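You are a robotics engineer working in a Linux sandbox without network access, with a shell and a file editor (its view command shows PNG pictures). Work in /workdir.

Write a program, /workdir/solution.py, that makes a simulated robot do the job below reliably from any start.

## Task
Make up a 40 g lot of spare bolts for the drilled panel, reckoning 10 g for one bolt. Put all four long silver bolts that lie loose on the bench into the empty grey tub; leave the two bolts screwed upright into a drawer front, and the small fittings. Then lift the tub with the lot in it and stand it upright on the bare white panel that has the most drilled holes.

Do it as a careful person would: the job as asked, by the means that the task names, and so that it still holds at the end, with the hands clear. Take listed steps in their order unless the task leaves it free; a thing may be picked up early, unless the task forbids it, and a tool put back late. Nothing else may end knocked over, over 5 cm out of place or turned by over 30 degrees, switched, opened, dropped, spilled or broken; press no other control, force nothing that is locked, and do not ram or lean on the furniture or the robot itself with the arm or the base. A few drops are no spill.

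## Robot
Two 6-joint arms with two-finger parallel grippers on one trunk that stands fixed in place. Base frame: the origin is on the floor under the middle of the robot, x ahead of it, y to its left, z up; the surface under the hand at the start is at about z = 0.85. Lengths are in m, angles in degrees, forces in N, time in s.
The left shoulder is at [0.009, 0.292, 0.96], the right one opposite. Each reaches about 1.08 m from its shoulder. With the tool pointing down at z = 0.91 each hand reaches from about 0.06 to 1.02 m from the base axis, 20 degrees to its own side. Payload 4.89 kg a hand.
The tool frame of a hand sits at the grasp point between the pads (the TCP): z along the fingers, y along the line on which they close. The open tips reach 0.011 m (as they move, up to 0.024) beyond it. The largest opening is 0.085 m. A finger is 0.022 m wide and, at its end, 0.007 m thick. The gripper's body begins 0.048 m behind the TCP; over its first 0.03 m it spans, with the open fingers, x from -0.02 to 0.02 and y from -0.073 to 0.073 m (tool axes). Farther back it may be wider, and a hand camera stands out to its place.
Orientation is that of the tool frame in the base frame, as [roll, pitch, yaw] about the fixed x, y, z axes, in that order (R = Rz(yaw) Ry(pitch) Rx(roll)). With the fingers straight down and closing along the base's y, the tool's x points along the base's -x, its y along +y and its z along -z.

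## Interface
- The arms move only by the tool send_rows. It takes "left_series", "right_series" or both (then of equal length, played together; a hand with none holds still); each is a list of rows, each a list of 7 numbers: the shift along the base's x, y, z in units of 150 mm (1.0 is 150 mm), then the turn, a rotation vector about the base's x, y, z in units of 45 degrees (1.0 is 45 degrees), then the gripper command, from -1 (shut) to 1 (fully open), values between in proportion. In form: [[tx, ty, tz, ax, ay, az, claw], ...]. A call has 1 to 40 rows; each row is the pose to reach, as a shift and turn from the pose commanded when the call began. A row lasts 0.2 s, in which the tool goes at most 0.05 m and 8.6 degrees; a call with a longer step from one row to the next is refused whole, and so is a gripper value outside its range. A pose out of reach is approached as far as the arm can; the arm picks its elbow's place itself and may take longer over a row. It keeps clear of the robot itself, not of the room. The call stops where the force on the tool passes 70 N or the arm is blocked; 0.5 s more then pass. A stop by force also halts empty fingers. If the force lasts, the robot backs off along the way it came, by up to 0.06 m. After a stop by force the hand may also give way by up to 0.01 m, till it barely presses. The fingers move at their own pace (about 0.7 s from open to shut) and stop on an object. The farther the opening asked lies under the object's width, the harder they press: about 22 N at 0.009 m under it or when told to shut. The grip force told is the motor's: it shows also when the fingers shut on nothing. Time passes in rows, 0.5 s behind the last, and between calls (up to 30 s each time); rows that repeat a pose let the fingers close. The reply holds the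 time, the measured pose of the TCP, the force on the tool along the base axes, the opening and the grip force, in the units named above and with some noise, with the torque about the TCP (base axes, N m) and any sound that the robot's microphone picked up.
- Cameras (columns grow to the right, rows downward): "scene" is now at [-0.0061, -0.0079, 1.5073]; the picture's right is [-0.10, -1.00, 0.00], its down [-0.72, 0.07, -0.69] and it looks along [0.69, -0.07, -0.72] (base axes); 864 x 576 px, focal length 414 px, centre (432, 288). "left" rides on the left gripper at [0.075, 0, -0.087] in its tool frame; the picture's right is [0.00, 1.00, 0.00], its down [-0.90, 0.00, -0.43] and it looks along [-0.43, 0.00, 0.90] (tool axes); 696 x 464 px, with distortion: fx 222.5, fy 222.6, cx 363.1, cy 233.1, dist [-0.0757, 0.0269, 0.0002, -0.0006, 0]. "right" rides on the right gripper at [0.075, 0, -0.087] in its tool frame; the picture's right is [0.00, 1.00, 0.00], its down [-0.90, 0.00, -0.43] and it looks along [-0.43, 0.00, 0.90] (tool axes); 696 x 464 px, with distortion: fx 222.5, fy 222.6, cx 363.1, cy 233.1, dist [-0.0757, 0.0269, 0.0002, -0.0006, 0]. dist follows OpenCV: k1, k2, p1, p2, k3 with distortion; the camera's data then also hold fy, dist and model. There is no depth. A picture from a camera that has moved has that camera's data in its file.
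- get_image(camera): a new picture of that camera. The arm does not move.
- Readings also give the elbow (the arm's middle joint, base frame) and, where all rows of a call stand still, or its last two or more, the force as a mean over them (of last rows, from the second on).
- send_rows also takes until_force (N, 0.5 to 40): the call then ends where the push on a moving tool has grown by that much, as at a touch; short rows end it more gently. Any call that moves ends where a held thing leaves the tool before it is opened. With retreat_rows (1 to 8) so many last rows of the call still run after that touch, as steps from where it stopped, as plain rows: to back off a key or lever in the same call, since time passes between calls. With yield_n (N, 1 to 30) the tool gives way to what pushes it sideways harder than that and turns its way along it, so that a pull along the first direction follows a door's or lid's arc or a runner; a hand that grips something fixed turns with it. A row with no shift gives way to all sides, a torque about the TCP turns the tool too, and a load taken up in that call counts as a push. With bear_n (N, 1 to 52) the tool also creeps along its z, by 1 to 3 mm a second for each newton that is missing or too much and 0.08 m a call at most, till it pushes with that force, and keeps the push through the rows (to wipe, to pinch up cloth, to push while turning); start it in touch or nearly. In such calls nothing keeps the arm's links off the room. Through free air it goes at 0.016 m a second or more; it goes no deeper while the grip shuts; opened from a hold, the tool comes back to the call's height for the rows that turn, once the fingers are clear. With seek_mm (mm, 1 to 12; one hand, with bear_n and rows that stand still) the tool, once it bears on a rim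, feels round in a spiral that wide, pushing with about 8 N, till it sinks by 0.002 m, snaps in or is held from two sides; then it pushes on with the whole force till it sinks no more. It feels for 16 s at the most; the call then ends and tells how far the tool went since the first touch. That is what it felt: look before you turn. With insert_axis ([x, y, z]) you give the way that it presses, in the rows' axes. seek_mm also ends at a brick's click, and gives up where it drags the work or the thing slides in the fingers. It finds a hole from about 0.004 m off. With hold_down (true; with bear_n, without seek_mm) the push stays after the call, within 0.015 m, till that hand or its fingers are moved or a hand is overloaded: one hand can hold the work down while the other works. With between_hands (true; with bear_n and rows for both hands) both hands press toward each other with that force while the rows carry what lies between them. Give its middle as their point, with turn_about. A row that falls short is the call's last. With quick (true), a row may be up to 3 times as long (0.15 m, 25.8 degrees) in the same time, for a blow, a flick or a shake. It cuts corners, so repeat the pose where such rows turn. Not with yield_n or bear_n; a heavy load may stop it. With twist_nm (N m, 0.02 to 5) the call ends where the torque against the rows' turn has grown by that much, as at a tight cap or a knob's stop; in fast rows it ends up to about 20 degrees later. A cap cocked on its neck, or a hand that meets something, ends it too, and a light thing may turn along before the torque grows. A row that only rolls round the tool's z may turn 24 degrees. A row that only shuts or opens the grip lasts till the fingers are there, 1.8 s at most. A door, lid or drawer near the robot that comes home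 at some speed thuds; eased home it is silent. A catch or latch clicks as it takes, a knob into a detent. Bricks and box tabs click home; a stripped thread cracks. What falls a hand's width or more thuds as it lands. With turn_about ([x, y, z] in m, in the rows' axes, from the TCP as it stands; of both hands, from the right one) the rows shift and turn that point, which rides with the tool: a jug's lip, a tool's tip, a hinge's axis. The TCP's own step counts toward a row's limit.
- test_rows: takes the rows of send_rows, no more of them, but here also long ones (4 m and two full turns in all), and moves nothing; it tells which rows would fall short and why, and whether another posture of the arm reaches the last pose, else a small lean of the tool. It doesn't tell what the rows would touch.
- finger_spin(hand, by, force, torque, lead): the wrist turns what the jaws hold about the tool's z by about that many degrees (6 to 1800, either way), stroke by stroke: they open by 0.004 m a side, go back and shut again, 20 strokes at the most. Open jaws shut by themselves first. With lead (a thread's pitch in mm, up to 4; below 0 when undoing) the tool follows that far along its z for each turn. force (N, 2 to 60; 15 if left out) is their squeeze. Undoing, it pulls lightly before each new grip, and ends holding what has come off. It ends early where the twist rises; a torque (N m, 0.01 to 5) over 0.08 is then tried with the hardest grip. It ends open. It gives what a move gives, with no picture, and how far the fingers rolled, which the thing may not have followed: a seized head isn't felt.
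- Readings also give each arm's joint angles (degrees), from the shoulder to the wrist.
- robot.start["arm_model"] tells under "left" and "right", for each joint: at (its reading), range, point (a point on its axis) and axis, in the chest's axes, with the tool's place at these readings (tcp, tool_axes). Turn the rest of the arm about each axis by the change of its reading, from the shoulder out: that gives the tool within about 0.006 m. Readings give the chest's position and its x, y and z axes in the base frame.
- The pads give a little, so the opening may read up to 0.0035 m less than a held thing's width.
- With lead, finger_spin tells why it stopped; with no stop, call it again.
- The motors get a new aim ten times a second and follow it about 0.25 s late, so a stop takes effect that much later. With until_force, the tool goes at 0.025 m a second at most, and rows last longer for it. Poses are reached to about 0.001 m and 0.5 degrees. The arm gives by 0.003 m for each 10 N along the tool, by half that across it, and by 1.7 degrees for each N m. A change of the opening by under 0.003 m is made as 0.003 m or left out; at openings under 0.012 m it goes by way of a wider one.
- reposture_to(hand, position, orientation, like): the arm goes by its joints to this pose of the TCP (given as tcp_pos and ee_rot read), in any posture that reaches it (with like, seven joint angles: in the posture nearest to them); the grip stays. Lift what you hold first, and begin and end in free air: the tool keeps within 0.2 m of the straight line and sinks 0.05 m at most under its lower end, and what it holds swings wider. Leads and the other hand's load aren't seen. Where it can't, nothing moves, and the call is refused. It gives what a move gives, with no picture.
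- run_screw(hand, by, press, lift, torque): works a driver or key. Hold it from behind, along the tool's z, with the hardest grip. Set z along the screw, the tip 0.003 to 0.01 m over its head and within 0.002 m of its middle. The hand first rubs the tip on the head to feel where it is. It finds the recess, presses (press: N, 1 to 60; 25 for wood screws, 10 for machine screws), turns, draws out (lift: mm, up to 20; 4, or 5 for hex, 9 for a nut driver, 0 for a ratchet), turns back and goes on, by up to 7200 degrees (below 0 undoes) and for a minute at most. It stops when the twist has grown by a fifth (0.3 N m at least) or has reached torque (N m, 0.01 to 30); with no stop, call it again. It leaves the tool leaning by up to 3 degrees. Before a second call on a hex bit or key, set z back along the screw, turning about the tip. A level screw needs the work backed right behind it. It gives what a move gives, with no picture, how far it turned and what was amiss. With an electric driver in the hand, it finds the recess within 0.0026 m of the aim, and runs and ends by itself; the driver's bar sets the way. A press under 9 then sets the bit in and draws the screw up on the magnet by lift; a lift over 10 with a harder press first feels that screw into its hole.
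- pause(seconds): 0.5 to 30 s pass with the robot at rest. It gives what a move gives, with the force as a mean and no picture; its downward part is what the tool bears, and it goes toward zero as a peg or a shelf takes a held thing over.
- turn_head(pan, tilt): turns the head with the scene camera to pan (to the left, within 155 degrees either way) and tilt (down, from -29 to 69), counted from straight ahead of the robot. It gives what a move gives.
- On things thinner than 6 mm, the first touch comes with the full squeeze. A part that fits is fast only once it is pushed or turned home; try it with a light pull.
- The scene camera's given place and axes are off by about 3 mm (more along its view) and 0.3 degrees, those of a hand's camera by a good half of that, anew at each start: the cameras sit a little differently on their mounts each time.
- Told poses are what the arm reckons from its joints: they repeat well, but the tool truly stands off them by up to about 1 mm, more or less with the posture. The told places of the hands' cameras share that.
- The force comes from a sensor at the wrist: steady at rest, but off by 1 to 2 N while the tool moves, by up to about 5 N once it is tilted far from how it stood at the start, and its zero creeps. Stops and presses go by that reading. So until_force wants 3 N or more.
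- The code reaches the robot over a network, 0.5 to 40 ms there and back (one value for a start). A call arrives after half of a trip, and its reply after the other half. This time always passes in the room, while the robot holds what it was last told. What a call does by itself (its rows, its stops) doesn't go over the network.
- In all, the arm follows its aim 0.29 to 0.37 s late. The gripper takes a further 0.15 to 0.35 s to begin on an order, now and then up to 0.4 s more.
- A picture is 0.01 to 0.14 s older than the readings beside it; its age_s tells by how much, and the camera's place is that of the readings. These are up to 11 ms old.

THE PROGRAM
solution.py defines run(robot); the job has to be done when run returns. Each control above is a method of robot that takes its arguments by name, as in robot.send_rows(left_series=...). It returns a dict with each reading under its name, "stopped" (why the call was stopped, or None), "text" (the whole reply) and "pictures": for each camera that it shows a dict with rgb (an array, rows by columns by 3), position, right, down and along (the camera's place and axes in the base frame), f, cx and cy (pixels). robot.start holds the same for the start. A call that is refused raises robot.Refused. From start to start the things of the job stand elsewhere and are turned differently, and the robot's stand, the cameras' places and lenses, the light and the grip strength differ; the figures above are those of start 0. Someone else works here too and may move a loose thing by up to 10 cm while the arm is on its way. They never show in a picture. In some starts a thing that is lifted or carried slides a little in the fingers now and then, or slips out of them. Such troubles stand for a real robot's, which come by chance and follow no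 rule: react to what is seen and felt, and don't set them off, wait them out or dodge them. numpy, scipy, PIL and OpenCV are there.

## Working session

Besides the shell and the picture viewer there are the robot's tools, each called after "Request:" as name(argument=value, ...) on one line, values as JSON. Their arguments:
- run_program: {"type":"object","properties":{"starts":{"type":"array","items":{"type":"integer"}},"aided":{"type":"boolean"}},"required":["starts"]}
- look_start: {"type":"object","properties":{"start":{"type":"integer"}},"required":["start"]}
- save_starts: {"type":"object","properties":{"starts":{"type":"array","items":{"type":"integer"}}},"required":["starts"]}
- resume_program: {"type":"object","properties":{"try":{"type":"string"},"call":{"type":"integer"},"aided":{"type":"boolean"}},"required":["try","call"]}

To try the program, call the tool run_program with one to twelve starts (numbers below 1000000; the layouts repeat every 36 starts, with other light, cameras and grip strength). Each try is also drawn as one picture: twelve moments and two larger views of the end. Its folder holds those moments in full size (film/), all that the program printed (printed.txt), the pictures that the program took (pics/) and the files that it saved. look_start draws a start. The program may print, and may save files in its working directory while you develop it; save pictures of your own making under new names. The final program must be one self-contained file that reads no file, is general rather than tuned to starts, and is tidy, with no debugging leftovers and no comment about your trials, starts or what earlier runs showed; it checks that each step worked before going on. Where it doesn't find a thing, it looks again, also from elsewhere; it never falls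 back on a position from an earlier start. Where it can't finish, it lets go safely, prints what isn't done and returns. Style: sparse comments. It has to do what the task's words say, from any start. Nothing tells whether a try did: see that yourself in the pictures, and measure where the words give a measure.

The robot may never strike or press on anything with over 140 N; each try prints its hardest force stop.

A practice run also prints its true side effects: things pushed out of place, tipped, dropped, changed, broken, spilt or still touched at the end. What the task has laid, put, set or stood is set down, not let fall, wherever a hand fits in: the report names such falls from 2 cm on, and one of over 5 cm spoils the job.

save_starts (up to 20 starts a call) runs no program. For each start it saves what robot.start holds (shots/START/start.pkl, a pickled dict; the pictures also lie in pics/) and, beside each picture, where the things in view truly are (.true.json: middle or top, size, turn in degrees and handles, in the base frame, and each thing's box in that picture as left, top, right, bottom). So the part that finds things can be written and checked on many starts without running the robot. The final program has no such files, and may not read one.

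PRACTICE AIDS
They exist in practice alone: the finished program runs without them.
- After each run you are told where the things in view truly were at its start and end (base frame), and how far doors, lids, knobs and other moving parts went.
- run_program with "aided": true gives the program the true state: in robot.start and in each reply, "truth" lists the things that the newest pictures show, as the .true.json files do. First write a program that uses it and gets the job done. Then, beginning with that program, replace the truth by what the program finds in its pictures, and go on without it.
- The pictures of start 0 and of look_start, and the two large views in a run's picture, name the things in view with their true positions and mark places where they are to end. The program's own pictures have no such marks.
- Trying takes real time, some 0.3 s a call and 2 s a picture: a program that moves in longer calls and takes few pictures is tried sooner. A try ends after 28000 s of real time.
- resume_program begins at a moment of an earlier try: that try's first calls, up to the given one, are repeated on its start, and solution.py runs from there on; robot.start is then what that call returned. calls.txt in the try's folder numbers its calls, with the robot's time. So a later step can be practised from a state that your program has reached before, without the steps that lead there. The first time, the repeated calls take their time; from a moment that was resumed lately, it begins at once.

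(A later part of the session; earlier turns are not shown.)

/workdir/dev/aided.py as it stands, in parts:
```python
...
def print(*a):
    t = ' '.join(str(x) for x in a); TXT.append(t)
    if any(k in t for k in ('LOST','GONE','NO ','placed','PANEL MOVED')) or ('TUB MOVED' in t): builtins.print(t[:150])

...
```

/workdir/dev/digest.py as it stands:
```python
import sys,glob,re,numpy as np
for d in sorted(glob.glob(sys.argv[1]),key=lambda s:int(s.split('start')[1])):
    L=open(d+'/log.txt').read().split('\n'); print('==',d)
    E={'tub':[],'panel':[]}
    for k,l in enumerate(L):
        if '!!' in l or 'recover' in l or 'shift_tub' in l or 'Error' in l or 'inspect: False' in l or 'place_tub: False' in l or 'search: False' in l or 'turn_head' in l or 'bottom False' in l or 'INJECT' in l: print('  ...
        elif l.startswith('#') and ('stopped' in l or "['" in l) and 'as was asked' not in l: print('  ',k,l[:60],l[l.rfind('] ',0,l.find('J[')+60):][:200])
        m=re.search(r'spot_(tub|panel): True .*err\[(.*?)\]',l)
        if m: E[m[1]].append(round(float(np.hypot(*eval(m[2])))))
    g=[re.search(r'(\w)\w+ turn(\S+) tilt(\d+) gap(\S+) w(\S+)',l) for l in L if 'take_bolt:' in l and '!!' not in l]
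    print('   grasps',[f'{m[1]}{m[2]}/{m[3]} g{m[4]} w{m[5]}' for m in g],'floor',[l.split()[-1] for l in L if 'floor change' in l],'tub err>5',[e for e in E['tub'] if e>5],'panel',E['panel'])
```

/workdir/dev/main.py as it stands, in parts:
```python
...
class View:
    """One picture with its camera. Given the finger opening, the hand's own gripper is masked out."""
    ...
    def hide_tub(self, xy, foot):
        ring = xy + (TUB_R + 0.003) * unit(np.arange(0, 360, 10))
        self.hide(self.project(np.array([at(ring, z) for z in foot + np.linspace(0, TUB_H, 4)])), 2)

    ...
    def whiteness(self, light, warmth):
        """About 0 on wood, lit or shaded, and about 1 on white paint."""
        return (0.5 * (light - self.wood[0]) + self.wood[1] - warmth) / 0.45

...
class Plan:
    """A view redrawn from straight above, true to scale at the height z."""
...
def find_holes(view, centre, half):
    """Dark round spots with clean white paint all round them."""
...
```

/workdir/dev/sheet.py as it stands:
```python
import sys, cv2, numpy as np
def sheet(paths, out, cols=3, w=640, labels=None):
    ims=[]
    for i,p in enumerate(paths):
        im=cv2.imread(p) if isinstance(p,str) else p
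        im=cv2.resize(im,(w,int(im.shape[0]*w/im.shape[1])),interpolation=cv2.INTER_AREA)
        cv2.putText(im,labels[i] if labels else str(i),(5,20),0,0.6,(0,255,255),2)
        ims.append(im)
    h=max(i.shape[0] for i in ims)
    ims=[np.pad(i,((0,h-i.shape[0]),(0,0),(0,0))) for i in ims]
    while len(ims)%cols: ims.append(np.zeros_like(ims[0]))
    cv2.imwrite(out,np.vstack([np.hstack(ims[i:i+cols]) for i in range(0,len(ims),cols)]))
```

Request:
run_program(starts=[56,58,59,60,61,63,65,98,100,55,72,73], aided=true)

```text
start 56: the program ran to its end; ended at 226 s after 123 calls; force stops 0; side effects: none; picture: runs/021_start56/film.png
truly, at the start (base frame, m): spare cam bolt middle [0.6, -0.188, 0.853], turned 180.0 degrees; glue tub middle [0.634, -0.009, 0.893], turned 45.0 degrees; spare cam bolt middle [0.692, -0.271, 0.853], turned -140.0 degrees; spare cam bolt middle [0.588, 0.098, 0.853], turned -80.0 degrees; spare cam bolt middle [0.7, 0.172, 0.853], turned 180.0 degrees; drilled panel middle [0.657, -0.462, 0.857], turned 79.0 degrees; inspection sticker middle [0.823, -0.136, 0.862], turned -83.0 degrees
truly, at the end (base frame, m): glue tub middle [0.738, -0.476, 0.908], turned 7.0 degrees; spare cam bolt middle [0.748, -0.469, 0.876], turned 175.0 degrees; drilled panel middle [0.738, -0.474, 0.857], turned 79.0 degrees
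truly, parts that move: right bench drawer slides from 0 (shut) to 380 (open) mm: 0 at the start, 0 to 0 on the way, 0 at the end; side panel runner roller turns from 0 (shut) to 360 (open) degrees: 0 at the start, 0 to 0 on the way, 0 at the end; screwdriver bit turns from 0 (shut) to 360 (open) degrees: 0 at the start, 0 to 0 on the way, 0 at the end; clutch collar turns from 0 (shut) to 315 (open) degrees: 315 at the start, 315 to 315 on the way, 315 at the end
Done: the tub with the four bolts stands on the drilled panel.

start 58: the program ran to its end; ended at 218 s after 124 calls; force stops 0; side effects: none; picture: runs/021_start58/film.png
truly, at the start (base frame, m): spare cam bolt middle [0.6, -0.188, 0.853], turned -180.0 degrees; glue tub middle [0.597, -0.056, 0.893], turned 83.0 degrees; spare cam bolt middle [0.692, -0.271, 0.853], turned -140.0 degrees; spare cam bolt middle [0.588, 0.098, 0.853], turned -80.0 degrees; spare cam bolt middle [0.7, 0.172, 0.853], turned -180.0 degrees; drilled panel middle [0.714, -0.498, 0.857], turned 92.0 degrees
truly, at the end (base frame, m): glue tub middle [0.712, -0.497, 0.908], turned 43.0 degrees; spare cam bolt middle [0.725, -0.493, 0.872], turned -120.0 degrees; spare cam bolt middle [0.702, -0.479, 0.872], turned -63.0 degrees; drilled panel middle [0.714, -0.498, 0.857], turned 92.0 degrees
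truly, parts that move: right bench drawer slides from 0 (shut) to 380 (open) mm: 0 at the start, 0 to 0 on the way, 0 at the end; side panel runner roller turns from 0 (shut) to 360 (open) degrees: 0 at the start, 0 to 0 on the way, 0 at the end; clutch collar turns from 0 (shut) to 315 (open) degrees: 315 at the start, 315 to 315 on the way, 315 at the end
Done: the tub with the four bolts stands on the drilled panel.

start 59: the program ran to its end; ended at 203 s after 114 calls; force stops 0; side effects: none; picture: runs/021_start59/film.png
truly, at the start (base frame, m): spare cam bolt middle [0.6, -0.138, 0.853], turned 180.0 degrees; glue tub middle [0.696, 0.072, 0.893], turned 179.0 degrees; spare cam bolt middle [0.692, -0.221, 0.853], turned -140.0 degrees; spare cam bolt middle [0.588, 0.148, 0.853], turned -80.0 degrees; spare cam bolt middle [0.7, 0.222, 0.853], turned 180.0 degrees; drilled panel middle [0.792, -0.333, 0.857], turned -8.0 degrees
truly, at the end (base frame, m): spare cam bolt middle [0.797, -0.346, 0.876], turned -129.0 degrees; glue tub middle [0.79, -0.336, 0.908], turned 147.0 degrees; spare cam bolt middle [0.81, -0.338, 0.877], turned 159.0 degrees; spare cam bolt middle [0.795, -0.335, 0.872], turned -88.0 degrees; spare cam bolt middle [0.788, -0.348, 0.875], turned -162.0 degrees; drilled panel middle [0.792, -0.333, 0.857], turned -8.0 degrees
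truly, parts that move: side panel runner roller turns from 0 (shut) to 360 (open) degrees: 0 at the start, 0 to 0 on the way, 0 at the end; right bench drawer slides from 0 (shut) to 380 (open) mm: 0 at the start, 0 to 0 on the way, 0 at the end; clutch collar turns from 0 (shut) to 315 (open) degrees: 315 at the start, 315 to 315 on the way, 315 at the end; screwdriver bit turns from 0 (shut) to 360 (open) degrees: 0 at the start, 0 to 0 on the way, 0 at the end
Done: the tub with the four bolts stands on the drilled panel.

start 60: the program ran to its end; ended at 220 s after 127 calls; force stops 0; side effects: none; picture: runs/021_start60/film.png
truly, at the start (base frame, m): spare cam bolt middle [0.327, -0.593, 0.853], turned 135.0 degrees; glue tub middle [0.431, -0.629, 0.893], turned -127.0 degrees; spare cam bolt middle [0.333, -0.716, 0.853], turned 175.0 degrees; spare cam bolt middle [0.52, -0.382, 0.853], turned -125.0 degrees; spare cam bolt middle [0.652, -0.409, 0.853], turned 135.0 degrees; drilled panel middle [0.178, -0.788, 0.857], turned -73.0 degrees
truly, at the end (base frame, m): spare cam bolt middle [0.165, -0.796, 0.875], turned 109.0 degrees; glue tub middle [0.177, -0.786, 0.908], turned -171.0 degrees; spare cam bolt middle [0.2, -0.779, 0.877], turned 115.0 degrees; spare cam bolt middle [0.178, -0.795, 0.872], turned -171.0 degrees; spare cam bolt middle [0.183, -0.783, 0.877], turned 111.0 degrees; drilled panel middle [0.178, -0.788, 0.857], turned -73.0 degrees
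truly, parts that move: right bench drawer slides from 0 (shut) to 380 (open) mm: 0 at the start, 0 to 0 on the way, 0 at the end; side panel runner roller turns from 0 (shut) to 360 (open) degrees: 0 at the start, 0 to 0 on the way, 0 at the end; screwdriver bit turns from 0 (shut) to 360 (open) degrees: 0 at the start, 0 to 0 on the way, 0 at the end; clutch collar turns from 0 (shut) to 315 (open) degrees: 315 at the start, 315 to 315 on the way, 315 at the end
Done: the tub with the four bolts stands on the drilled panel.

start 61: the program ran to its end; ended at 205 s after 118 calls; force stops 0; side effects: none; picture: runs/021_start61/film.png
truly, at the start (base frame, m): spare cam bolt middle [0.6, -0.138, 0.853], turned 180.0 degrees; glue tub middle [0.701, -0.07, 0.893], turned -173.0 degrees; spare cam bolt middle [0.692, -0.221, 0.853], turned -140.0 degrees; spare cam bolt middle [0.588, 0.148, 0.853], turned -80.0 degrees; spare cam bolt middle [0.7, 0.222, 0.853], turned 180.0 degrees; drilled panel middle [0.626, -0.458, 0.857], turned -8.0 degrees; side panel runner roller middle [0.818, 0.214, 0.868], turned to 0.0 degrees (shut 0.0, open 360.0)
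truly, at the end (base frame, m): glue tub middle [0.628, -0.46, 0.908], turned 151.0 degrees; spare cam bolt middle [0.626, -0.482, 0.874], turned -105.0 degrees; spare cam bolt middle [0.636, -0.46, 0.872], turned 150.0 degrees; drilled panel middle [0.626, -0.458, 0.857], turned -8.0 degrees
truly, parts that move: side panel runner roller turns from 0 (shut) to 360 (open) degrees: 0 at the start, 0 to 0 on the way, 0 at the end; right bench drawer slides from 0 (shut) to 380 (open) mm: 0 at the start, 0 to 0 on the way, 0 at the end
Done: the tub with the four bolts stands on the drilled panel.

start 63: the program ran to its end; ended at 212 s after 120 calls; force stops 0; side effects: none; picture: runs/021_start63/film.png
truly, at the start (base frame, m): spare cam bolt middle [0.362, -0.557, 0.853], turned 135.0 degrees; glue tub middle [0.482, -0.533, 0.893], turned -144.0 degrees; spare cam bolt middle [0.369, -0.681, 0.853], turned 175.0 degrees; drilled panel middle [0.359, -0.867, 0.857], turned 145.0 degrees
truly, at the end (base frame, m): spare cam bolt middle [0.35, -0.862, 0.872], turned -96.0 degrees; glue tub middle [0.357, -0.864, 0.908], turned 178.0 degrees; spare cam bolt middle [0.36, -0.878, 0.872], turned 117.0 degrees; drilled panel middle [0.359, -0.867, 0.857], turned 145.0 degrees
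truly, parts that move: right bench drawer slides from 0 (shut) to 380 (open) mm: 0 at the start, 0 to 0 on the way, 0 at the end; side panel runner roller turns from 0 (shut) to 360 (open) degrees: 0 at the start, 0 to 0 on the way, 0 at the end; screwdriver bit turns from 0 (shut) to 360 (open) degrees: 0 at the start, 0 to 0 on the way, 0 at the end; clutch collar turns from 0 (shut) to 315 (open) degrees: 315 at the start, 315 to 315 on the way, 315 at the end
Done: the tub with the four bolts stands on the drilled panel.

start 65: the program ran to its end; ended at 199 s after 106 calls; force stops 0; side effects: none; picture: runs/021_start65/film.png
truly, at the start (base frame, m): spare cam bolt middle [0.397, -0.522, 0.853], turned 135.0 degrees; glue tub middle [0.571, -0.384, 0.893], turned -129.0 degrees; spare cam bolt middle [0.404, -0.646, 0.853], turned 175.0 degrees; spare cam bolt middle [0.591, -0.311, 0.853], turned -125.0 degrees; spare cam bolt middle [0.723, -0.338, 0.853], turned 135.0 degrees; drilled panel middle [0.308, -0.827, 0.857], turned 67.0 degrees; inspection sticker middle [0.592, -0.642, 0.862], turned -128.0 degrees; drawer knob middle [0.694, -0.602, 0.871], turned -134.0 degrees
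truly, at the end (base frame, m): spare cam bolt middle [0.369, -0.887, 0.876], turned -129.0 degrees; glue tub middle [0.361, -0.886, 0.908], turned 171.0 degrees; spare cam bolt middle [0.345, -0.875, 0.872], turned -46.0 degrees; spare cam bolt middle [0.365, -0.875, 0.872], turned 154.0 degrees; spare cam bolt middle [0.36, -0.903, 0.872], turned 105.0 degrees; drilled panel middle [0.362, -0.885, 0.857], turned 64.0 degrees; inspection sticker middle [0.592, -0.642, 0.862], turned -128.0 degrees
truly, parts that move: side panel runner roller turns from 0 (shut) to 360 (open) degrees: 0 at the start, 0 to 0 on the way, 0 at the end; right bench drawer slides from 0 (shut) to 380 (open) mm: 0 at the start, 0 to 0 on the way, 0 at the end; screwdriver bit turns from 0 (shut) to 360 (open) degrees: 0 at the start, 0 to 0 on the way, 0 at the end; clutch collar turns from 0 (shut) to 315 (open) degrees: 315 at the start, 315 to 315 on the way, 315 at the end
Done: the tub with the four bolts stands on the drilled panel.

start 98: the program ran to its end; ended at 234 s after 131 calls; force stops 0; side effects: none; picture: runs/021_start98/film.png
truly, at the start (base frame, m): spare cam bolt middle [0.522, 0.397, 0.853], turned -135.0 degrees; glue tub middle [0.409, 0.668, 0.893], turned 177.0 degrees; spare cam bolt middle [0.646, 0.404, 0.853], turned -95.0 degrees; spare cam bolt middle [0.311, 0.591, 0.853], turned -35.0 degrees; spare cam bolt middle [0.338, 0.723, 0.853], turned -135.0 degrees; drilled panel middle [0.86, 0.309, 0.857], turned 6.0 degrees
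truly, at the end (base frame, m): spare cam bolt middle [0.882, 0.3, 0.874], turned -37.0 degrees; glue tub middle [0.861, 0.31, 0.908], turned 126.0 degrees; spare cam bolt middle [0.858, 0.306, 0.876], turned 2.0 degrees; spare cam bolt middle [0.873, 0.307, 0.872], turned 124.0 degrees; drilled panel middle [0.86, 0.309, 0.857], turned 6.0 degrees; inspection sticker middle [0.642, 0.592, 0.862], turned -38.0 degrees
truly, parts that move: side panel runner roller turns from 0 (shut) to 360 (open) degrees: 0 at the start, 0 to 0 on the way, 0 at the end; right bench drawer slides from 0 (shut) to 380 (open) mm: 0 at the start, 0 to 0 on the way, 0 at the end; screwdriver bit turns from 0 (shut) to 360 (open) degrees: 0 at the start, 0 to 0 on the way, 0 at the end; clutch collar turns from 0 (shut) to 315 (open) degrees: 315 at the start, 315 to 315 on the way, 315 at the end
Done: the tub with the four bolts stands on the drilled panel.

start 100: the program ran to its end; ended at 247 s after 131 calls; force stops 0; side effects: none; picture: runs/021_start100/film.png
truly, at the start (base frame, m): spare cam bolt middle [0.6, -0.138, 0.853], turned 180.0 degrees; glue tub middle [0.626, 0.225, 0.893], turned -50.0 degrees; spare cam bolt middle [0.692, -0.221, 0.853], turned -140.0 degrees; spare cam bolt middle [0.588, 0.148, 0.853], turned -80.0 degrees; spare cam bolt middle [0.7, 0.222, 0.853], turned 180.0 degrees; drilled panel middle [0.859, -0.334, 0.857], turned -71.0 degrees; inspection sticker middle [0.823, -0.086, 0.862], turned -83.0 degrees
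truly, at the end (base frame, m): spare cam bolt middle [0.865, -0.344, 0.875], turned 166.0 degrees; glue tub middle [0.859, -0.332, 0.908], turned -93.0 degrees; spare cam bolt middle [0.857, -0.344, 0.875], turned 151.0 degrees; spare cam bolt middle [0.848, -0.33, 0.872], turned -92.0 degrees; spare cam bolt middle [0.844, -0.336, 0.877], turned 14.0 degrees; drilled panel middle [0.859, -0.334, 0.857], turned -71.0 degrees
truly, parts that move: side panel runner roller turns from 0 (shut) to 360 (open) degrees: 0 at the start, 0 to 0 on the way, 0 at the end; right bench drawer slides from 0 (shut) to 380 (open) mm: 0 at the start, 0 to 0 on the way, 0 at the end; screwdriver bit turns from 0 (shut) to 360 (open) degrees: 0 at the start, 0 to 0 on the way, 0 at the end; clutch collar turns from 0 (shut) to 315 (open) degrees: 315 at the start, 315 to 315 on the way, 315 at the end; screwdriver trigger slides from 0 (shut) to 7 (open) mm: -0 at the start, -0 to -0 on the way, -0 at the end; direction switch slides from 0 (shut) to 12 (open) mm: 0 at the start, 0 to 0 on the way, 0 at the end
Done: the tub with the four bolts stands on the drilled panel.

start 55: the program ran to its end; ended at 210 s after 114 calls; force stops 0; side effects: none; picture: runs/021_start55/film.png
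truly, at the start (base frame, m): spare cam bolt middle [0.6, -0.188, 0.853], turned -180.0 degrees; glue tub middle [0.621, -0.042, 0.893], turned 110.0 degrees; spare cam bolt middle [0.692, -0.271, 0.853], turned -140.0 degrees; spare cam bolt middle [0.588, 0.098, 0.853], turned -80.0 degrees; spare cam bolt middle [0.7, 0.172, 0.853], turned -180.0 degrees; drilled panel middle [0.767, -0.488, 0.857], turned 56.0 degrees
truly, at the end (base frame, m): glue tub middle [0.77, -0.485, 0.908], turned 71.0 degrees; spare cam bolt middle [0.756, -0.493, 0.877], turned -150.0 degrees; spare cam bolt middle [0.772, -0.467, 0.872], turned -86.0 degrees; drilled panel middle [0.767, -0.488, 0.857], turned 56.0 degrees
truly, parts that move: right bench drawer slides from 0 (shut) to 380 (open) mm: 0 at the start, 0 to 0 on the way, 0 at the end; side panel runner roller turns from 0 (shut) to 360 (open) degrees: 0 at the start, 0 to 0 on the way, 0 at the end
Done: the tub with the four bolts stands on the drilled panel.

start 72: the program ran to its end; ended at 986 s after 648 calls; force stops 0; side effects: none; picture: runs/021_start72/film.png
truly, at the start (base frame, m): spare cam bolt middle [0.6, -0.138, 0.853], turned -180.0 degrees; glue tub middle [0.674, -0.115, 0.893], turned -8.0 degrees; spare cam bolt middle [0.692, -0.221, 0.853], turned -140.0 degrees; spare cam bolt middle [0.588, 0.148, 0.853], turned -80.0 degrees; spare cam bolt middle [0.7, 0.222, 0.853], turned -180.0 degrees; drilled panel middle [0.75, -0.428, 0.857], turned 107.0 degrees
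truly, at the end (base frame, m): spare cam bolt middle [0.798, -0.426, 0.872], turned -35.0 degrees; glue tub middle [0.792, -0.412, 0.908], turned -35.0 degrees; spare cam bolt middle [0.78, -0.416, 0.872], turned 10.0 degrees; drilled panel middle [0.75, -0.428, 0.857], turned 107.0 degrees
truly, parts that move: right bench drawer slides from 0 (shut) to 380 (open) mm: 0 at the start, 0 to 0 on the way, 0 at the end; side panel runner roller turns from 0 (shut) to 360 (open) degrees: 0 at the start, 0 to 0 on the way, 0 at the end; screwdriver bit turns from 0 (shut) to 360 (open) degrees: 0 at the start, 0 to 0 on the way, 0 at the end; clutch collar turns from 0 (shut) to 315 (open) degrees: 315 at the start, 315 to 315 on the way, 315 at the end; screwdriver trigger slides from 0 (shut) to 7 (open) mm: -0 at the start, -0 to -0 on the way, -0 at the end
Trying again: the panel is lost from sight.
Trying again: the panel is lost from sight.
Trying again: the panel is lost from sight.
Trying again: the panel is lost from sight.
Trying again: the panel is lost from sight.
Trying again: the panel is lost from sight.
Trying again: the panel is lost from sight.
Trying again: the panel is lost from sight.
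Trying again: the panel is lost from sight.
Not done: too many attempts failed. 4 of 4 bolts are known to be in the tub, and the tub is not seen to stand on the drilled panel.

start 73: the program ran to its end; ended at 214 s after 119 calls; force stops 0; side effects: none; picture: runs/021_start73/film.png
truly, at the start (base frame, m): spare cam bolt middle [0.557, 0.362, 0.853], turned -135.0 degrees; glue tub middle [0.631, 0.446, 0.893], turned 30.0 degrees; spare cam bolt middle [0.681, 0.369, 0.853], turned -95.0 degrees; spare cam bolt middle [0.347, 0.556, 0.853], turned -35.0 degrees; spare cam bolt middle [0.373, 0.687, 0.853], turned -135.0 degrees; drilled panel middle [0.85, 0.249, 0.857], turned -104.0 degrees; drawer knob middle [0.638, 0.659, 0.871], turned -44.0 degrees; inspection sticker middle [0.678, 0.557, 0.862], turned -38.0 degrees; side panel runner roller middle [0.462, 0.765, 0.868], turned to 0.0 degrees (shut 0.0, open 360.0); plain drawer front middle [0.638, 0.659, 0.856], turned -44.0 degrees; right bench drawer middle [0.485, 0.584, 0.729], slid to 0.0 (shut 0.0, open 0.38)
truly, at the end (base frame, m): spare cam bolt middle [0.855, 0.238, 0.875], turned 154.0 degrees; glue tub middle [0.85, 0.249, 0.908], turned 11.0 degrees; spare cam bolt middle [0.86, 0.249, 0.872], turned -118.0 degrees; drilled panel middle [0.85, 0.249, 0.857], turned -104.0 degrees
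truly, parts that move: side panel runner roller turns from 0 (shut) to 360 (open) degrees: 0 at the start, 0 to 0 on the way, 0 at the end; right bench drawer slides from 0 (shut) to 380 (open) mm: 0 at the start, 0 to 0 on the way, 0 at the end; screwdriver bit turns from 0 (shut) to 360 (open) degrees: 0 at the start, 0 to 0 on the way, 0 at the end; clutch collar turns from 0 (shut) to 315 (open) degrees: 315 at the start, 315 to 315 on the way, 315 at the end
Done: the tub with the four bolts stands on the drilled panel.
```

```bash
cd /workdir && cp dev/main.py solution.py; python dev/digest.py 'runs/021_start*' | cut -c1-260 | head -80
```

```text
== runs/021_start55
   grasps ['r180/35 g0.099 w0.0059', 'l0/35 g0.040 w0.0059', 'l180/35 g0.060 w0.0059', 'r180/35 g0.185 w0.0059'] floor ['218', '370', '456', '303'] tub err>5 [] panel [9, 9, 4, 4, 2]
== runs/021_start56
   grasps ['l180/35 g0.028 w0.0059', 'r180/35 g0.132 w0.0059', 'l0/35 g0.144 w0.0059', 'r180/35 g0.213 w0.0059'] floor ['145', '149', '290', '349'] tub err>5 [] panel [3, 1, 1, 1, 1]
== runs/021_start58
   grasps ['r180/35 g0.085 w0.006', 'l0/35 g0.058 w0.006', 'r180/35 g0.183 w0.006', 'l0/35 g0.199 w0.006'] floor ['91', '379', '434', '194'] tub err>5 [] panel [1, 1, 1, 1, 1]
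== runs/021_start59
   grasps ['l180/35 g0.078 w0.0061', 'l0/35 g0.105 w0.0061', 'l0/35 g0.059 w0.0061', 'r180/35 g0.235 w0.0061'] floor ['249', '232', '443', '181'] tub err>5 [] panel [8, 8, 4, 3, 2]
== runs/021_start60
   93 #57 turn_head {'pan': -23.299999999999997, 'tilt': 45}
   95 #59 turn_head {'pan': -58.3, 'tilt': 48.0}
   170 #102 turn_head {'pan': -23.299999999999997, 'tilt': 45}
   172 #104 turn_head {'pan': -58.3, 'tilt': 48.0}
   176 #105 turn_head {'pan': -93.3, 'tilt': 45}
   178 #107 turn_head {'pan': -58.3, 'tilt': 48.0}
   grasps ['r180/35 g0.144 w0.0059', 'r0/35 g0.265 w0.0059', 'r180/35 g0.042 w0.0059', 'r180/35 g0.076 w0.0059'] floor ['126', '267', '337', '455'] tub err>5 [] panel [3, 3, 3, 3]
== runs/021_start61
   grasps ['r180/35 g0.062 w0.006', 'r180/35 g0.097 w0.006', 'l0/35 g0.128 w0.006', 'l180/35 g0.105 w0.006'] floor ['134', '135', '370', '479'] tub err>5 [13] panel [10, 11, 4, 3, 4]
== runs/021_start63
   119 #71 turn_head {'pan': -0.7000000000000028, 'tilt': 45}
   121 #73 turn_head {'pan': -35.7, 'tilt': 43.1}
   125 #74 turn_head {'pan': -70.7, 'tilt': 45}
   127 #76 turn_head {'pan': -35.7, 'tilt': 43.1}
   grasps ['r180/35 g0.072 w0.0059', 'r180/35 g0.132 w0.0059', 'r180/35 g0.087 w0.0059', 'r0/35 g0.215 w0.0059'] floor ['255', '238', '312', '400'] tub err>5 [7] panel [5, 5, 11, 7, 4, 4, 2]
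== runs/021_start65
   grasps ['r0/35 g0.010 w0.006', 'r0/35 g0.108 w0.006', 'r180/35 g0.257 w0.006', 'r0/35 g0.040 w0.006'] floor ['206', '202', '461', '180'] tub err>5 [] panel [6, 7, 2, 2, 2]
== runs/021_start72
   118 #72 turn_head {'pan': 34.7, 'tilt': 45}
   120 #74 turn_head {'pan': -0.3, 'tilt': 54.8}
   124 #75 turn_head {'pan': -35.3, 'tilt': 45}
   126 #77 turn_head {'pan': -0.3, 'tilt': 54.8}
   264    place_tub: False
   300    place_tub: False
   336    place_tub: False
   372    place_tub: False
   408    place_tub: False
   439    !! place_tub: Mishap('the panel is lost from sight')
   455    recover: sure4 likely0
   491    place_tub: False
   527    place_tub: False
   563    place_tub: False
   599    place_tub: False
   630    !! place_tub: Mishap('the panel is lost from sight')
   646    recover: sure4 likely0
   677    !! place_tub: Mishap('the panel is lost from sight')
   693    recover: sure4 likely0
   724    !! place_tub: Mishap('the panel is lost from sight')
   740    recover: sure4 likely0
   776    place_tub: False
   807    !! place_tub: Mishap('the panel is lost from sight')
   823    recover: sure4 likely0
   854    !! place_tub: Mishap('the panel is lost from sight')
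   870    recover: sure4 likely0
   901    !! place_tub: Mishap('the panel is lost from sight')
   917    recover: sure4 likely0
   953    place_tub: False
   984    !! place_tub: Mishap('the panel is lost from sight')
   1000    recover: sure4 likely0
   1031    !! place_tub: Mishap('the panel is lost from sight')
   grasps ['r180/35 g0.011 w0.006', 'r180/35 g0.054 w0.006', 'l0/35 g0.167 w0.006', 'l180/35 g0.143 w0.006'] floor ['204', '306', '399', '202'] tub err>5 [7, 8, 8, 8, 8, 8, 8, 8, 8, 8, 7, 7, 7, 8, 8, 8, 8, 8, 8, 7, 7, 7, 8, 8, 8] panel [7, 7, 9, 7, 7, 2, 27, 4
== runs/021_start73
   118 #71 turn_head {'pan': 63.0, 'tilt': 45}
   120 #73 turn_head {'pan': 28.0, 'tilt': 35.4}
   124 #74 turn_head {'pan': -7.0, 'tilt': 45}
   126 #76 turn_head {'pan': 28.0, 'tilt': 35.4}
   grasps ['l0/35 g0.035 w0.006', 'l180/35 g0.020 w0.006', 'l0/35 g0.191 w0.006', 'l0/35 g0.310 w0.006'] floor ['124', '187', '277', '253'] tub err>5 [] panel [9, 9, 21, 3, 10, 1, 1, 1]
== runs/021_start98
   44    shift_tub: True [0.4199, 0.5604]
   grasps ['l10/35 g0.007 w0.0061', 'l0/35 g0.131 w0.0061', 'l180/35 g0.144 w0.0061', 'l180/35 g0.222 w0.0061'] floor ['506', '272', '314', '309', '536'] tub err>5 [10] panel [14, 14, 14, 3, 3, 3]
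== runs/021_start100
   119 #74 turn_head {'pan': 29.4, 'tilt': 45}
   121 #76 turn_head {'pan': -5.6, 'tilt': 31.1}
   125 #77 turn_head {'pan': -40.6, 'tilt': 45}
   127 #79 turn_head {'pan': -5.6, 'tilt': 31.1}
   grasps ['l180/35 g0.032 w0.0061', 'l0/35 g0.164 w0.0061', 'r180/35 g0.395 w0.0061', 'l180/45 g0.007 w0.0061'] floor ['329', '365', '280', '391'] tub err>5 [] panel [12, 12, 11, 8, 10, 2, 2, 2]
```

```bash
cd /workdir && md5sum solution.py dev/main.py && sed -n 222,302p runs/021_start72/log.txt | cut -c1-170; sed -n 425,440p runs/021_start72/log.txt | cut -c1-170; ls runs/021_start72/pics | grep png | sed -n 28,52p | tr '\n' ' '
```

```text
4972c31f996ad1307b9db3052729194c  solution.py
4972c31f996ad1307b9db3052729194c  dev/main.py
#133 242.5 right n1  P[0.7015, -0.1705, 1.0099] R[-179.6, 0.2, 115.9] F[0.0, -0.4, 0.0] w0.0852 J[10.1, 27.2, 0.0, 75.4, 102.3, 90.3, 74.2]  
#134 picture right centre_over_tub
   spot_tub: True [0.6753, -0.1163] 0.85 err[0.3, -0.3] yaw-8.0 tilt0
   floor change 202
   tub_has_gained: True sure3 likely1
#135 244.2 left n4  P[0.4099, 0.4195, 1.2] R[179.8, -0.1, -179.8] F[0.4, -0.1, -0.1] w0.0848 J[-22.3, -21.8, 0.0, 98.9, 77.0, 90.3, -22.0]  
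#136 245.4 right n3  P[0.7013, -0.1706, 1.0611] R[179.7, 0.0, 115.9] F[-0.8, -0.9, 0.7] w0.0852 J[10.0, 25.6, 0.0, 70.3, 96.3, 89.9, 74.1]  
#137 248.2 right n11  P[0.41, -0.4192, 1.1988] R[179.8, -0.1, 179.8] F[-0.1, -0.2, 0.1] w0.0852 J[-22.5, -21.9, 0.0, 99.1, 77.1, 89.8, -22.3]  
#138 picture scene search
   spot_tub: True [0.6753, -0.1163] 0.85 err[0.3, -0.3] yaw-8.0 tilt0
   spot_panel: True [0.7477, -0.4344] a105 h7 err[-2.3, -6.4] yaw107.0 tilt0
   spot_bolts: ['[0.4459, -0.5224] a3 d1.14 err[-215.1, -394.4] yaw-158.0 tilt90']
   search: True
#139 253.9 left n4  P[0.3772, 0.5683, 1.2002] R[-179.8, 0.0, -179.8] F[0.6, -0.2, -0.2] w0.0848 J[-47.7, -21.8, 0.0, 98.8, 76.9, 89.8, -47.5]  
#140 256.3 right n9  P[0.7179, -0.4342, 1.0601] R[-179.7, -0.1, 167.9] F[0.0, -1.1, 0.9] w0.0852 J[-12.9, 21.6, 0.0, 76.1, 97.7, 90.3, -0.8]  
#141 picture right look_over
   spot_tub: False [0.6753, -0.1163] 0.85 err[0.3, -0.3] yaw-8.0 tilt0
   spot_panel: True [0.7517, -0.4264] a108 h7 err[1.7, 1.6] yaw107.0 tilt0
#142 260.0 right n11  P[0.6745, -0.1159, 0.9901] R[-179.8, 0.0, -164.5] F[0.3, -1.2, 0.1] w0.0852 J[15.1, 27.3, 0.0, 78.3, 105.6, 90.2, -0.4]  
#143 picture right centre_over_tub
   spot_tub: True [0.6775, -0.1132] 0.85 err[2.5, 2.8] yaw-8.0 tilt0
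#144 261.1 right n1  P[0.6778, -0.1142, 0.9905] R[179.6, 0.2, -164.0] F[-0.3, -1.0, 0.3] w0.0852 J[15.0, 27.6, 0.0, 77.8, 105.7, 89.6, -1.0]  
#145 picture right centre_over_tub
   spot_tub: True [0.6774, -0.1136] 0.85 err[2.4, 2.4] yaw-8.0 tilt0
#146 265.1 right n2 5 P[0.6778, -0.1137, 0.9151] R[-179.9, 0.0, -164.0] F[0.1, -0.6, 0.5] w0.0852 J[15.2, 31.4, 0.0, 83.6, 115.0, 90.1, -0.8]  
#147 266.5 right n2  P[0.6779, -0.1138, 0.9154] R[-179.9, 0.0, -164.0] F[-0.1, -0.6, 1.6] w0.074 J[15.2, 31.4, 0.0, 83.6, 115.0, 90.1, -0.8]  
#148 267.7 right n3  P[0.6775, -0.1128, 0.9559] R[-179.9, 0.0, -164.0] F[-0.2, -0.9, -0.8] w0.074 J[15.3, 29.3, 0.0, 80.5, 109.7, 90.1, -0.7]  
#149 271.8 right n17  P[0.7518, -0.4269, 0.9576] R[-179.9, 0.3, 168.9] F[-0.1, -0.3, 0.1] w0.074 J[-11.7, 29.3, 0.0, 80.3, 109.9, 90.1, -0.6]  
#150 picture right place_tub
   spot_panel: True [0.7757, -0.4184] a123 h2 err[25.7, 9.6] yaw107.0 tilt0
#151 273.4 right n2  P[0.7756, -0.4179, 0.9565] R[-180.0, 0.3, 169.4] F[-0.2, -1.1, -0.2] w0.074 J[-10.6, 32.6, 0.0, 75.3, 108.1, 90.0, -0.1]  
#152 picture right place_tub
   spot_panel: True [0.7917, -0.4144] a132 h2 err[41.7, 13.6] yaw107.0 tilt0
#153 275.0 right n1  P[0.7919, -0.4143, 0.9572] R[-180.0, 0.3, 170.6] F[0.3, -0.7, 0.2] w0.0736 J[-10.1, 34.8, 0.0, 71.6, 106.7, 90.0, -0.7]  
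#154 picture right place_tub
   spot_panel: True [0.8237, -0.4104] a12 h2 err[73.7, 17.6] yaw107.0 tilt0
#155 277.6 right n1 4 P[0.7915, -0.4144, 0.931] R[-180.0, 0.2, 170.6] F[-0.1, -0.2, 2.0] w0.0736 J[-10.1, 35.9, 0.0, 73.8, 109.9, 90.0, -0.7] stopped in row 1 (right hand
#156 279.1 right n2  P[0.7915, -0.4144, 0.931] R[179.9, 0.2, 170.6] F[0.4, -0.5, 1.3] w0.0852 J[-10.1, 35.9, 0.0, 73.8, 109.8, 89.9, -0.7]  
#157 280.5 right n4  P[0.7916, -0.4143, 0.9945] R[179.9, 0.2, 170.6] F[0.3, -0.9, 1.1] w0.0852 J[-10.1, 33.4, 0.0, 68.2, 101.8, 89.9, -0.7]  
#158 281.5 right n2  P[0.7619, -0.4096, 1.0303] R[179.9, 0.3, 170.6] F[0.2, -0.5, 0.8] w0.0852 J[-10.2, 28.2, 0.0, 71.1, 99.5, 89.9, -0.8]  
#159 picture right place_tub
   spot_tub: True [0.7923, -0.4142] 0.865 err[3.3, 0.8] yaw-35.0 tilt0
   spot_panel: True [0.7517, -0.4264] a108 h6 err[1.7, 1.6] yaw107.0 tilt0
   place_tub: False
#160 283.8 left n4  P[0.41, 0.4202, 1.2004] R[179.8, -0.2, 179.7] F[0.2, 0.1, -0.3] w0.0848 J[-22.3, -21.8, 0.0, 98.8, 77.0, 90.3, -22.6]  
#161 284.9 right n2  P[0.7617, -0.4096, 1.0603] R[179.9, 0.2, 170.6] F[0.5, -0.6, 0.5] w0.0852 J[-10.2, 27.7, 0.0, 67.4, 95.3, 89.9, -0.8]  
#162 287.5 right n10  P[0.4102, -0.4208, 1.1994] R[180.0, -0.1, -179.8] F[0.2, -0.6, -0.3] w0.0852 J[-22.6, -21.9, 0.0, 99.0, 77.0, 90.0, -22.8]  
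#163 picture scene search
   spot_tub: True [0.7923, -0.4142] 0.865 err[3.3, 0.8] yaw-35.0 tilt0
   spot_panel: True [0.7477, -0.4344] a105 h6 err[-2.3, -6.4] yaw107.0 tilt0
   spot_bolts: []
   search: True
#164 292.8 left n4  P[0.3771, 0.5673, 1.2002] R[-179.8, 0.0, -179.8] F[0.4, -0.6, 0.2] w0.0848 J[-47.6, -21.9, 0.0, 98.9, 76.9, 89.9, -47.4]  
#165 295.2 right n9  P[0.7179, -0.4331, 1.0605] R[-179.7, -0.1, 167.5] F[0.0, 0.0, 0.8] w0.0852 J[-12.8, 21.6, 0.0, 76.1, 97.7, 90.3, -0.3]  
#166 picture right look_over
   spot_tub: True [0.7923, -0.4142] 0.865 err[3.3, 0.8] yaw-35.0 tilt0
   spot_panel: True [0.7517, -0.4264] a108 h6 err[1.7, 1.6] yaw107.0 tilt0
#167 297.6 right n4  P[0.7924, -0.4141, 1.0042] R[179.8, 0.0, 170.5] F[0.2, -1.2, 0.3] w0.0852 J[-10.2, 33.4, 0.0, 66.7, 100.1, 89.8, -0.6]  
#168 picture right centre_over_tub
   spot_tub: True [0.7924, -0.414] 0.865 err[3.4, 1.0] yaw-35.0 tilt0
#169 301.4 right n2 5 P[0.7922, -0.4141, 0.9302] R[179.8, 0.0, 170.5] F[1.1, -0.7, 0.5] w0.0852 J[-10.2, 36.1, 0.0, 73.5, 109.6, 89.8, -0.6]  
#170 303.1 right n2  P[0.7922, -0.414, 0.9305] R[-179.7, 0.1, 170.5] F[0.5, -1.0, 2.2] w0.0736 J[-10.0, 36.1, 0.0, 73.5, 109.6, 90.3, -0.4]  
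#171 304.1 right n2  P[0.7917, -0.4139, 0.9565] R[179.8, 0.0, 170.5] F[0.4, -0.5, -0.6] w0.0736 J[-10.1, 34.9, 0.0, 71.4, 106.3, 89.8, -0.6]  
#172 305.3 right n3  P[0.7521, -0.4269, 0.9573] R[179.7, 0.2, 169.3] F[0.3, -1.0, -0.6] w0.0736 J[-11.8, 29.4, 0.0, 80.2, 109.7, 89.7, -1.1]  
#173 picture right place_tub
   spot_panel: True [0.7757, -0.4144] a123 h2 err[25.7, 13.6] yaw107.0 tilt0
#174 307.0 right n2  P[0.7751, -0.4139, 0.9566] R[-179.6, 0.4, 169.8] F[0.2, -1.1, -0.4] w0.0736 J[-10.2, 32.5, 0.0, 75.4, 108.2, 90.4, 0.0]  
#175 picture right place_tub
   spot_panel: True [0.7957, -0.4144] a135 h2 err[45.7, 13.6] yaw107.0 tilt0
#176 308.7 right n2  P[0.7955, -0.4145, 0.9578] R[179.9, 0.3, 170.8] F[-0.7, -0.4, -0.4] w0.0736 J[-10.1, 35.2, 0.0, 70.8, 106.3, 89.9, -1.0]  
#177 picture right place_tub
   spot_panel: True [0.8277, -0.4144] a15 h2 err[77.7, 13.6] yaw107.0 tilt0
#178 311.3 right n1 4 P[0.7964, -0.4146, 0.9309] R[179.9, 0.3, 170.8] F[-0.1, -0.5, 1.6] w0.0736 J[-10.1, 36.5, 0.0, 72.8, 109.5, 89.9, -0.9] stopped in row 1 (right hand
#179 312.7 right n2  P[0.7964, -0.4146, 0.9309] R[179.9, 0.3, 170.8] F[0.2, -0.5, 1.2] w0.0852 J[-10.1, 36.5, 0.0, 72.8, 109.5, 89.9, -0.9]  
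#180 314.1 right n4  P[0.7967, -0.4146, 0.9946] R[179.9, 0.3, 170.8] F[-0.3, -1.1, 0.8] w0.0852 J[-10.1, 34.1, 0.0, 67.0, 101.4, 89.9, -0.9]  
#181 315.2 right n2  P[0.7658, -0.41, 1.0298] R[179.9, 0.3, 170.8] F[-0.3, -0.8, -0.3] w0.0852 J[-10.2, 28.7, 0.0, 70.3, 99.3, 89.9, -1.0]  
#182 picture right place_tub
   spot_tub: True [0.7965, -0.4142] 0.865 err[3.5, 0.8] yaw-35.0 tilt0
   spot_panel: True [0.7517, -0.4264] a108 h6 err[1.7, 1.6] yaw107.0 tilt0
   place_tub: False
#183 317.4 left n4  P[0.4093, 0.4203, 1.1999] R[179.8, -0.2, -179.8] F[0.6, 0.3, -0.1] w0.0848 J[-22.4, -22.0, 0.0, 99.0, 77.0, 90.3, -22.2]  
   spot_tub: True [0.7956, -0.4143] 0.865 err[3.6, 0.7] yaw-34.0 tilt0
#261 441.7 right n2 5 P[0.796, -0.4134, 0.9297] R[179.8, -0.2, 170.6] F[0.0, -1.0, 0.5] w0.0852 J[-10.0, 36.7, 0.0, 72.4, 109.0, 89.8, -0.6]  
#262 443.1 right n2  P[0.7961, -0.4134, 0.9302] R[179.8, -0.2, 170.6] F[-0.2, -1.0, 1.8] w0.0736 J[-10.0, 36.7, 0.0, 72.4, 108.9, 89.9, -0.6]  
#263 444.2 right n2  P[0.7959, -0.4135, 0.9564] R[-179.6, -0.1, 170.6] F[-0.4, -0.6, -0.6] w0.074 J[-9.9, 35.6, 0.0, 70.3, 105.8, 90.4, -0.4]  
#264 445.4 right n3  P[0.7517, -0.4267, 0.9565] R[179.9, -0.1, 169.0] F[0.3, -0.3, 0.9] w0.074 J[-11.8, 29.5, 0.0, 80.0, 109.5, 89.9, -0.7]  
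#265 picture right place_tub
   spot_panel: True [0.7757, -0.4184] a123 h2 err[25.7, 9.6] yaw107.0 tilt0
#266 447.1 right n2  P[0.7761, -0.4176, 0.9574] R[179.9, -0.1, 169.5] F[-0.1, -0.9, -0.3] w0.074 J[-10.6, 32.8, 0.0, 74.7, 107.4, 89.9, -0.1]  
#267 picture right place_tub
   spot_panel: True [0.7917, -0.4144] a132 h3 err[41.7, 13.6] yaw107.0 tilt0
#268 448.5 right n1  P[0.7913, -0.4149, 0.9568] R[179.9, 0.0, 170.5] F[0.3, -1.1, 0.4] w0.074 J[-10.2, 34.9, 0.0, 71.4, 106.2, 89.9, -0.7]  
#269 picture right place_tub
   spot_panel: False [0.7917, -0.4144] a132 h3 err[41.7, 13.6] yaw107.0 tilt0
#270 picture scene place_tub
   spot_panel: False [0.7917, -0.4144] a132 h3 err[41.7, 13.6] yaw107.0 tilt0
   !! place_tub: Mishap('the panel is lost from sight')
108_right.png 110_right.png 112_right.png 114_right.png 119_left.png 122_left.png 125_right.png 128_right.png 130_right.png 133_left.png 136_left.png 139_left.png 147_left.png 149_left.png 152_left.png 159_right.png 161_right.png 165_scene.png 168_right.png 170_right.png 172_right.png 178_right.png 180_right.png 182_right.png 188_right.png 
```

View /workdir/runs/021_start72/film.png

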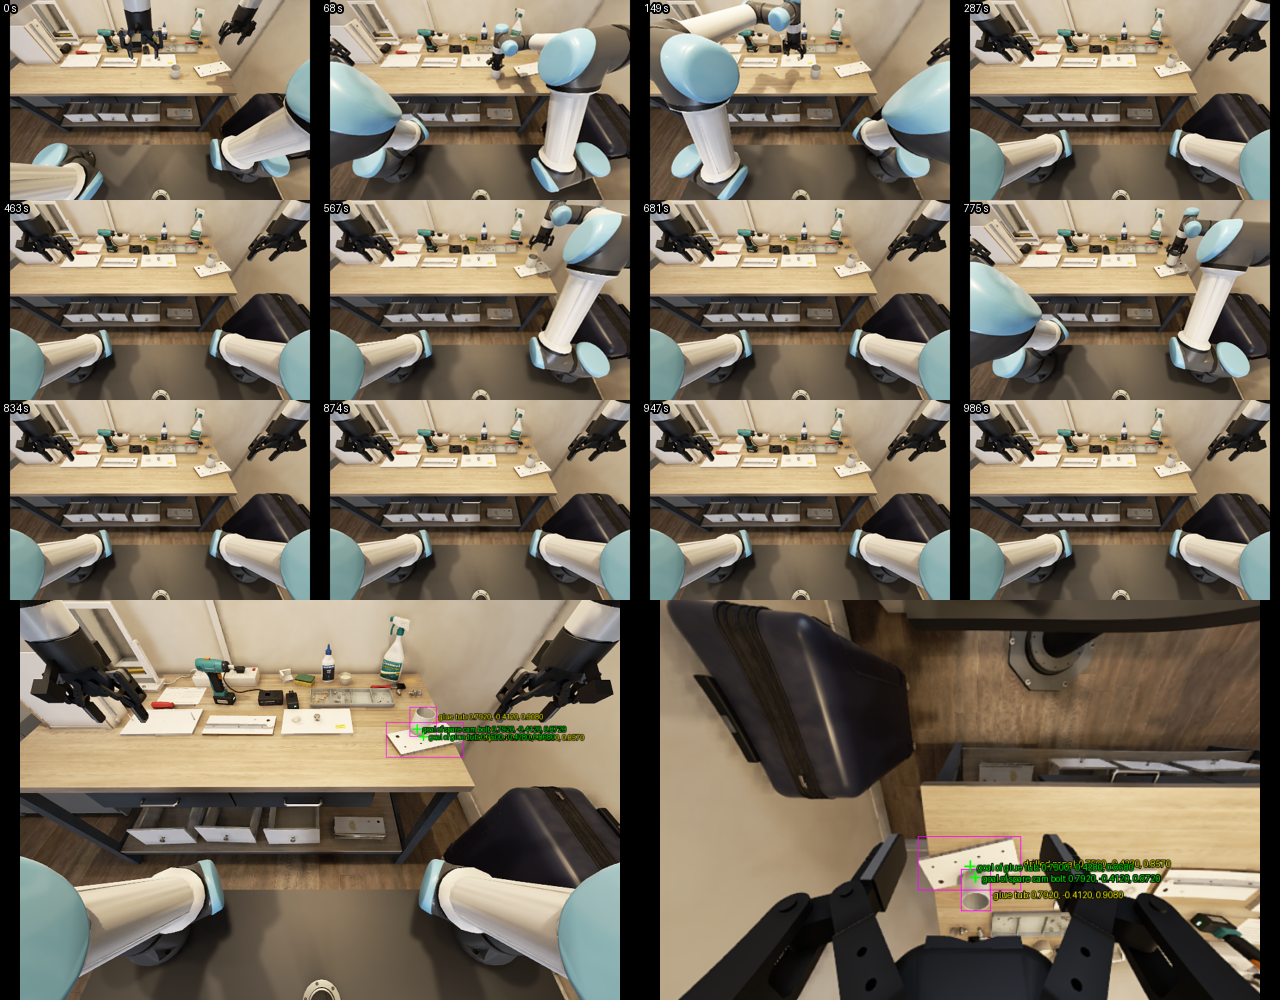

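```bash
cd /workdir && cat > dev/pv.py <<'EOF'
import sys,json; sys.path.insert(0,'/workdir/dev')
import numpy as np, cv2, main as M
from sheet import sheet
def load(p):
    j=json.load(open(p[:-4]+'.json')); j['rgb']=cv2.imread(p)[...,::-1]; return j
ims=[]
for n,aim in (('168',None),('178',(0.7518,-0.4269)),('180',(0.7756,-0.4179))):
    v=M.View(load(f'/workdir/runs/021_start72/pics/{n}_right.png'),0.085 if aim is None else 0.074)
    if aim: v.hide_tub(np.array(aim),M.BENCH+M.TUB_LIFT)
    c=np.array([0.75,-0.428])
    pl=M.Plan(v,c,0.2,M.PANEL_TOP,0.001)
    w=np.clip((v.whiteness(pl.light,pl.warmth)-0.45)/0.2,-1,1)*pl.seen
    print(n,v.wood,M.find_holes(v,c,0.3).round(3).tolist())
    ims+= [np.ascontiguousarray(v.rgb[...,::-1]).astype(np.uint8), np.ascontiguousarray((pl.rgb*(0.4+0.6*pl.seen[...,None]))[...,::-1]).astype(np.uint8), np.dstack([(127+127*w).astype(np.uint8)]*3)]
sheet(ims,'/workdir/dev/s1.png',cols=3,w=420)
EOF
python dev/pv.py; grep -h -A1 "picture .* place_tub" runs/*/log.txt | grep -c spot_panel; for d in runs/0{10,11,12,13,14,18,21}_start*; do grep -A1 "picture .* place_tub" $d/log.txt | grep "^   spot_panel" | head -3 | sed "s|^|$d |" | awk '{print $1,$3,$6,$7,$8,$9,$10}'; done | head -90
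```

```text
168 (np.float32(5.103411), np.float32(0.5516305)) [[0.819, -0.519], [0.758, -0.314], [0.755, -0.538], [0.694, -0.334], [0.715, -0.402], [0.735, -0.47], [0.782, -0.42]]
178 (np.float32(5.134556), np.float32(0.50726557)) [[0.757, -0.312], [0.693, -0.334]]
180 (np.float32(5.102223), np.float32(0.5219221)) [[0.756, -0.312], [0.734, -0.47], [0.693, -0.334], [0.754, -0.539], [0.713, -0.402]]
135
runs/010_start11 True a60 h3 err[-0.1, 0.3] yaw61.0
runs/010_start12 True a33 h2 err[0.7, 1.5] yaw-148.0
runs/010_start14 True a78 h3 err[1.1, -1.2] yaw-105.0
runs/010_start15 True a0 h3 err[-2.8, -1.1] yaw-1.0
runs/011_start1 True a75 h3 err[-1.6, 1.2] yaw-104.0
runs/011_start2 True a12 h2 err[-3.2, 1.2] yaw-168.0
runs/011_start2 True a12 h2 err[-3.2, 1.1] yaw-168.0
runs/011_start3 True a90 h3 err[-2.4, 3.4] yaw-90.0
runs/012_start16 True a111 h3 err[-2.7, -1.7] yaw112.0
runs/012_start17 True a24 h2 err[-3.2, -0.6] yaw24.0
runs/012_start18 True a84 h3 err[-0.1, 1.9] yaw84.0
runs/012_start19 True a57 h3 err[-1.9, -1.0] yaw56.0
runs/012_start36 True a108 h3 err[1.2, -0.5] yaw107.0
runs/012_start37 True a75 h3 err[-2.1, -0.7] yaw-104.0
runs/012_start38 True a12 h2 err[-2.3, 2.4] yaw-168.0
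runs/012_start39 True a90 h3 err[-2.5, 1.8] yaw-90.0
runs/012_start40 True a81 h4 err[-1.3, 1.4] yaw-100.0
runs/012_start41 True a174 h2 err[2.2, 1.3] yaw172.0
runs/012_start42 True a63 h3 err[-1.5, 0.1] yaw61.0
runs/012_start43 True a108 h3 err[-1.0, -1.3] yaw107.0
runs/013_start39 True a90 h3 err[-2.4, 1.7] yaw-90.0
runs/013_start44 True a81 h3 err[1.2, 0.8] yaw-99.0
runs/013_start45 True a24 h2 err[1.0, 0.5] yaw-156.0
runs/013_start46 True a126 h3 err[-0.3, 1.2] yaw126.0
runs/013_start47 True a60 h3 err[-0.5, 2.5] yaw61.0
runs/013_start48 True a33 h2 err[-2.5, 2.1] yaw-148.0
runs/013_start49 True a126 h3 err[-2.0, -1.1] yaw128.0
runs/013_start50 True a75 h3 err[-0.2, -2.9] yaw-105.0
runs/013_start51 True a0 h2 err[-1.1, 0.1] yaw-1.0
runs/013_start52 True a111 h3 err[2.6, -1.9] yaw112.0
runs/013_start53 True a24 h2 err[0.4, 1.5] yaw24.0
runs/013_start54 True a84 h3 err[-0.1, -0.8] yaw84.0
runs/014_start13 True a126 h4 err[2.7, -2.1] yaw128.0
runs/014_start2 True a12 h2 err[-3.2, 1.1] yaw-168.0
runs/014_start3 True a90 h3 err[-2.7, 0.3] yaw-90.0
runs/014_start7 True a108 h4 err[1.5, -3.2] yaw107.0
runs/018_start57 True a129 h2 err[-2.6, 1.3] yaw131.0
runs/018_start62 True a6 h2 err[-0.8, -1.3] yaw6.0
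runs/018_start64 True a108 h3 err[-0.0, 1.0] yaw-71.0
runs/021_start100 True a108 h3 err[-1.5, 0.2] yaw-71.0
runs/021_start55 True a57 h4 err[2.4, 3.4] yaw56.0
runs/021_start56 True a78 h3 err[-0.1, -1.4] yaw79.0
runs/021_start58 True a93 h3 err[-0.8, -1.2] yaw92.0
runs/021_start59 True a174 h2 err[2.6, 0.6] yaw-8.0
runs/021_start60 True a108 h2 err[2.7, 2.2] yaw-73.0
runs/021_start61 True a171 h3 err[-1.5, -2.6] yaw-8.0
runs/021_start63 True a147 h2 err[-2.1, 3.7] yaw145.0
runs/021_start65 True a63 h3 err[-1.7, -1.8] yaw64.0
runs/021_start72 True a123 h2 err[25.7, 9.6] yaw107.0
runs/021_start72 True a132 h2 err[41.7, 13.6] yaw107.0
runs/021_start72 True a12 h2 err[73.7, 17.6] yaw107.0
runs/021_start73 True a75 h3 err[0.6, -0.6] yaw-104.0
runs/021_start98 True a6 h2 err[2.7, 0.9] yaw6.0
```

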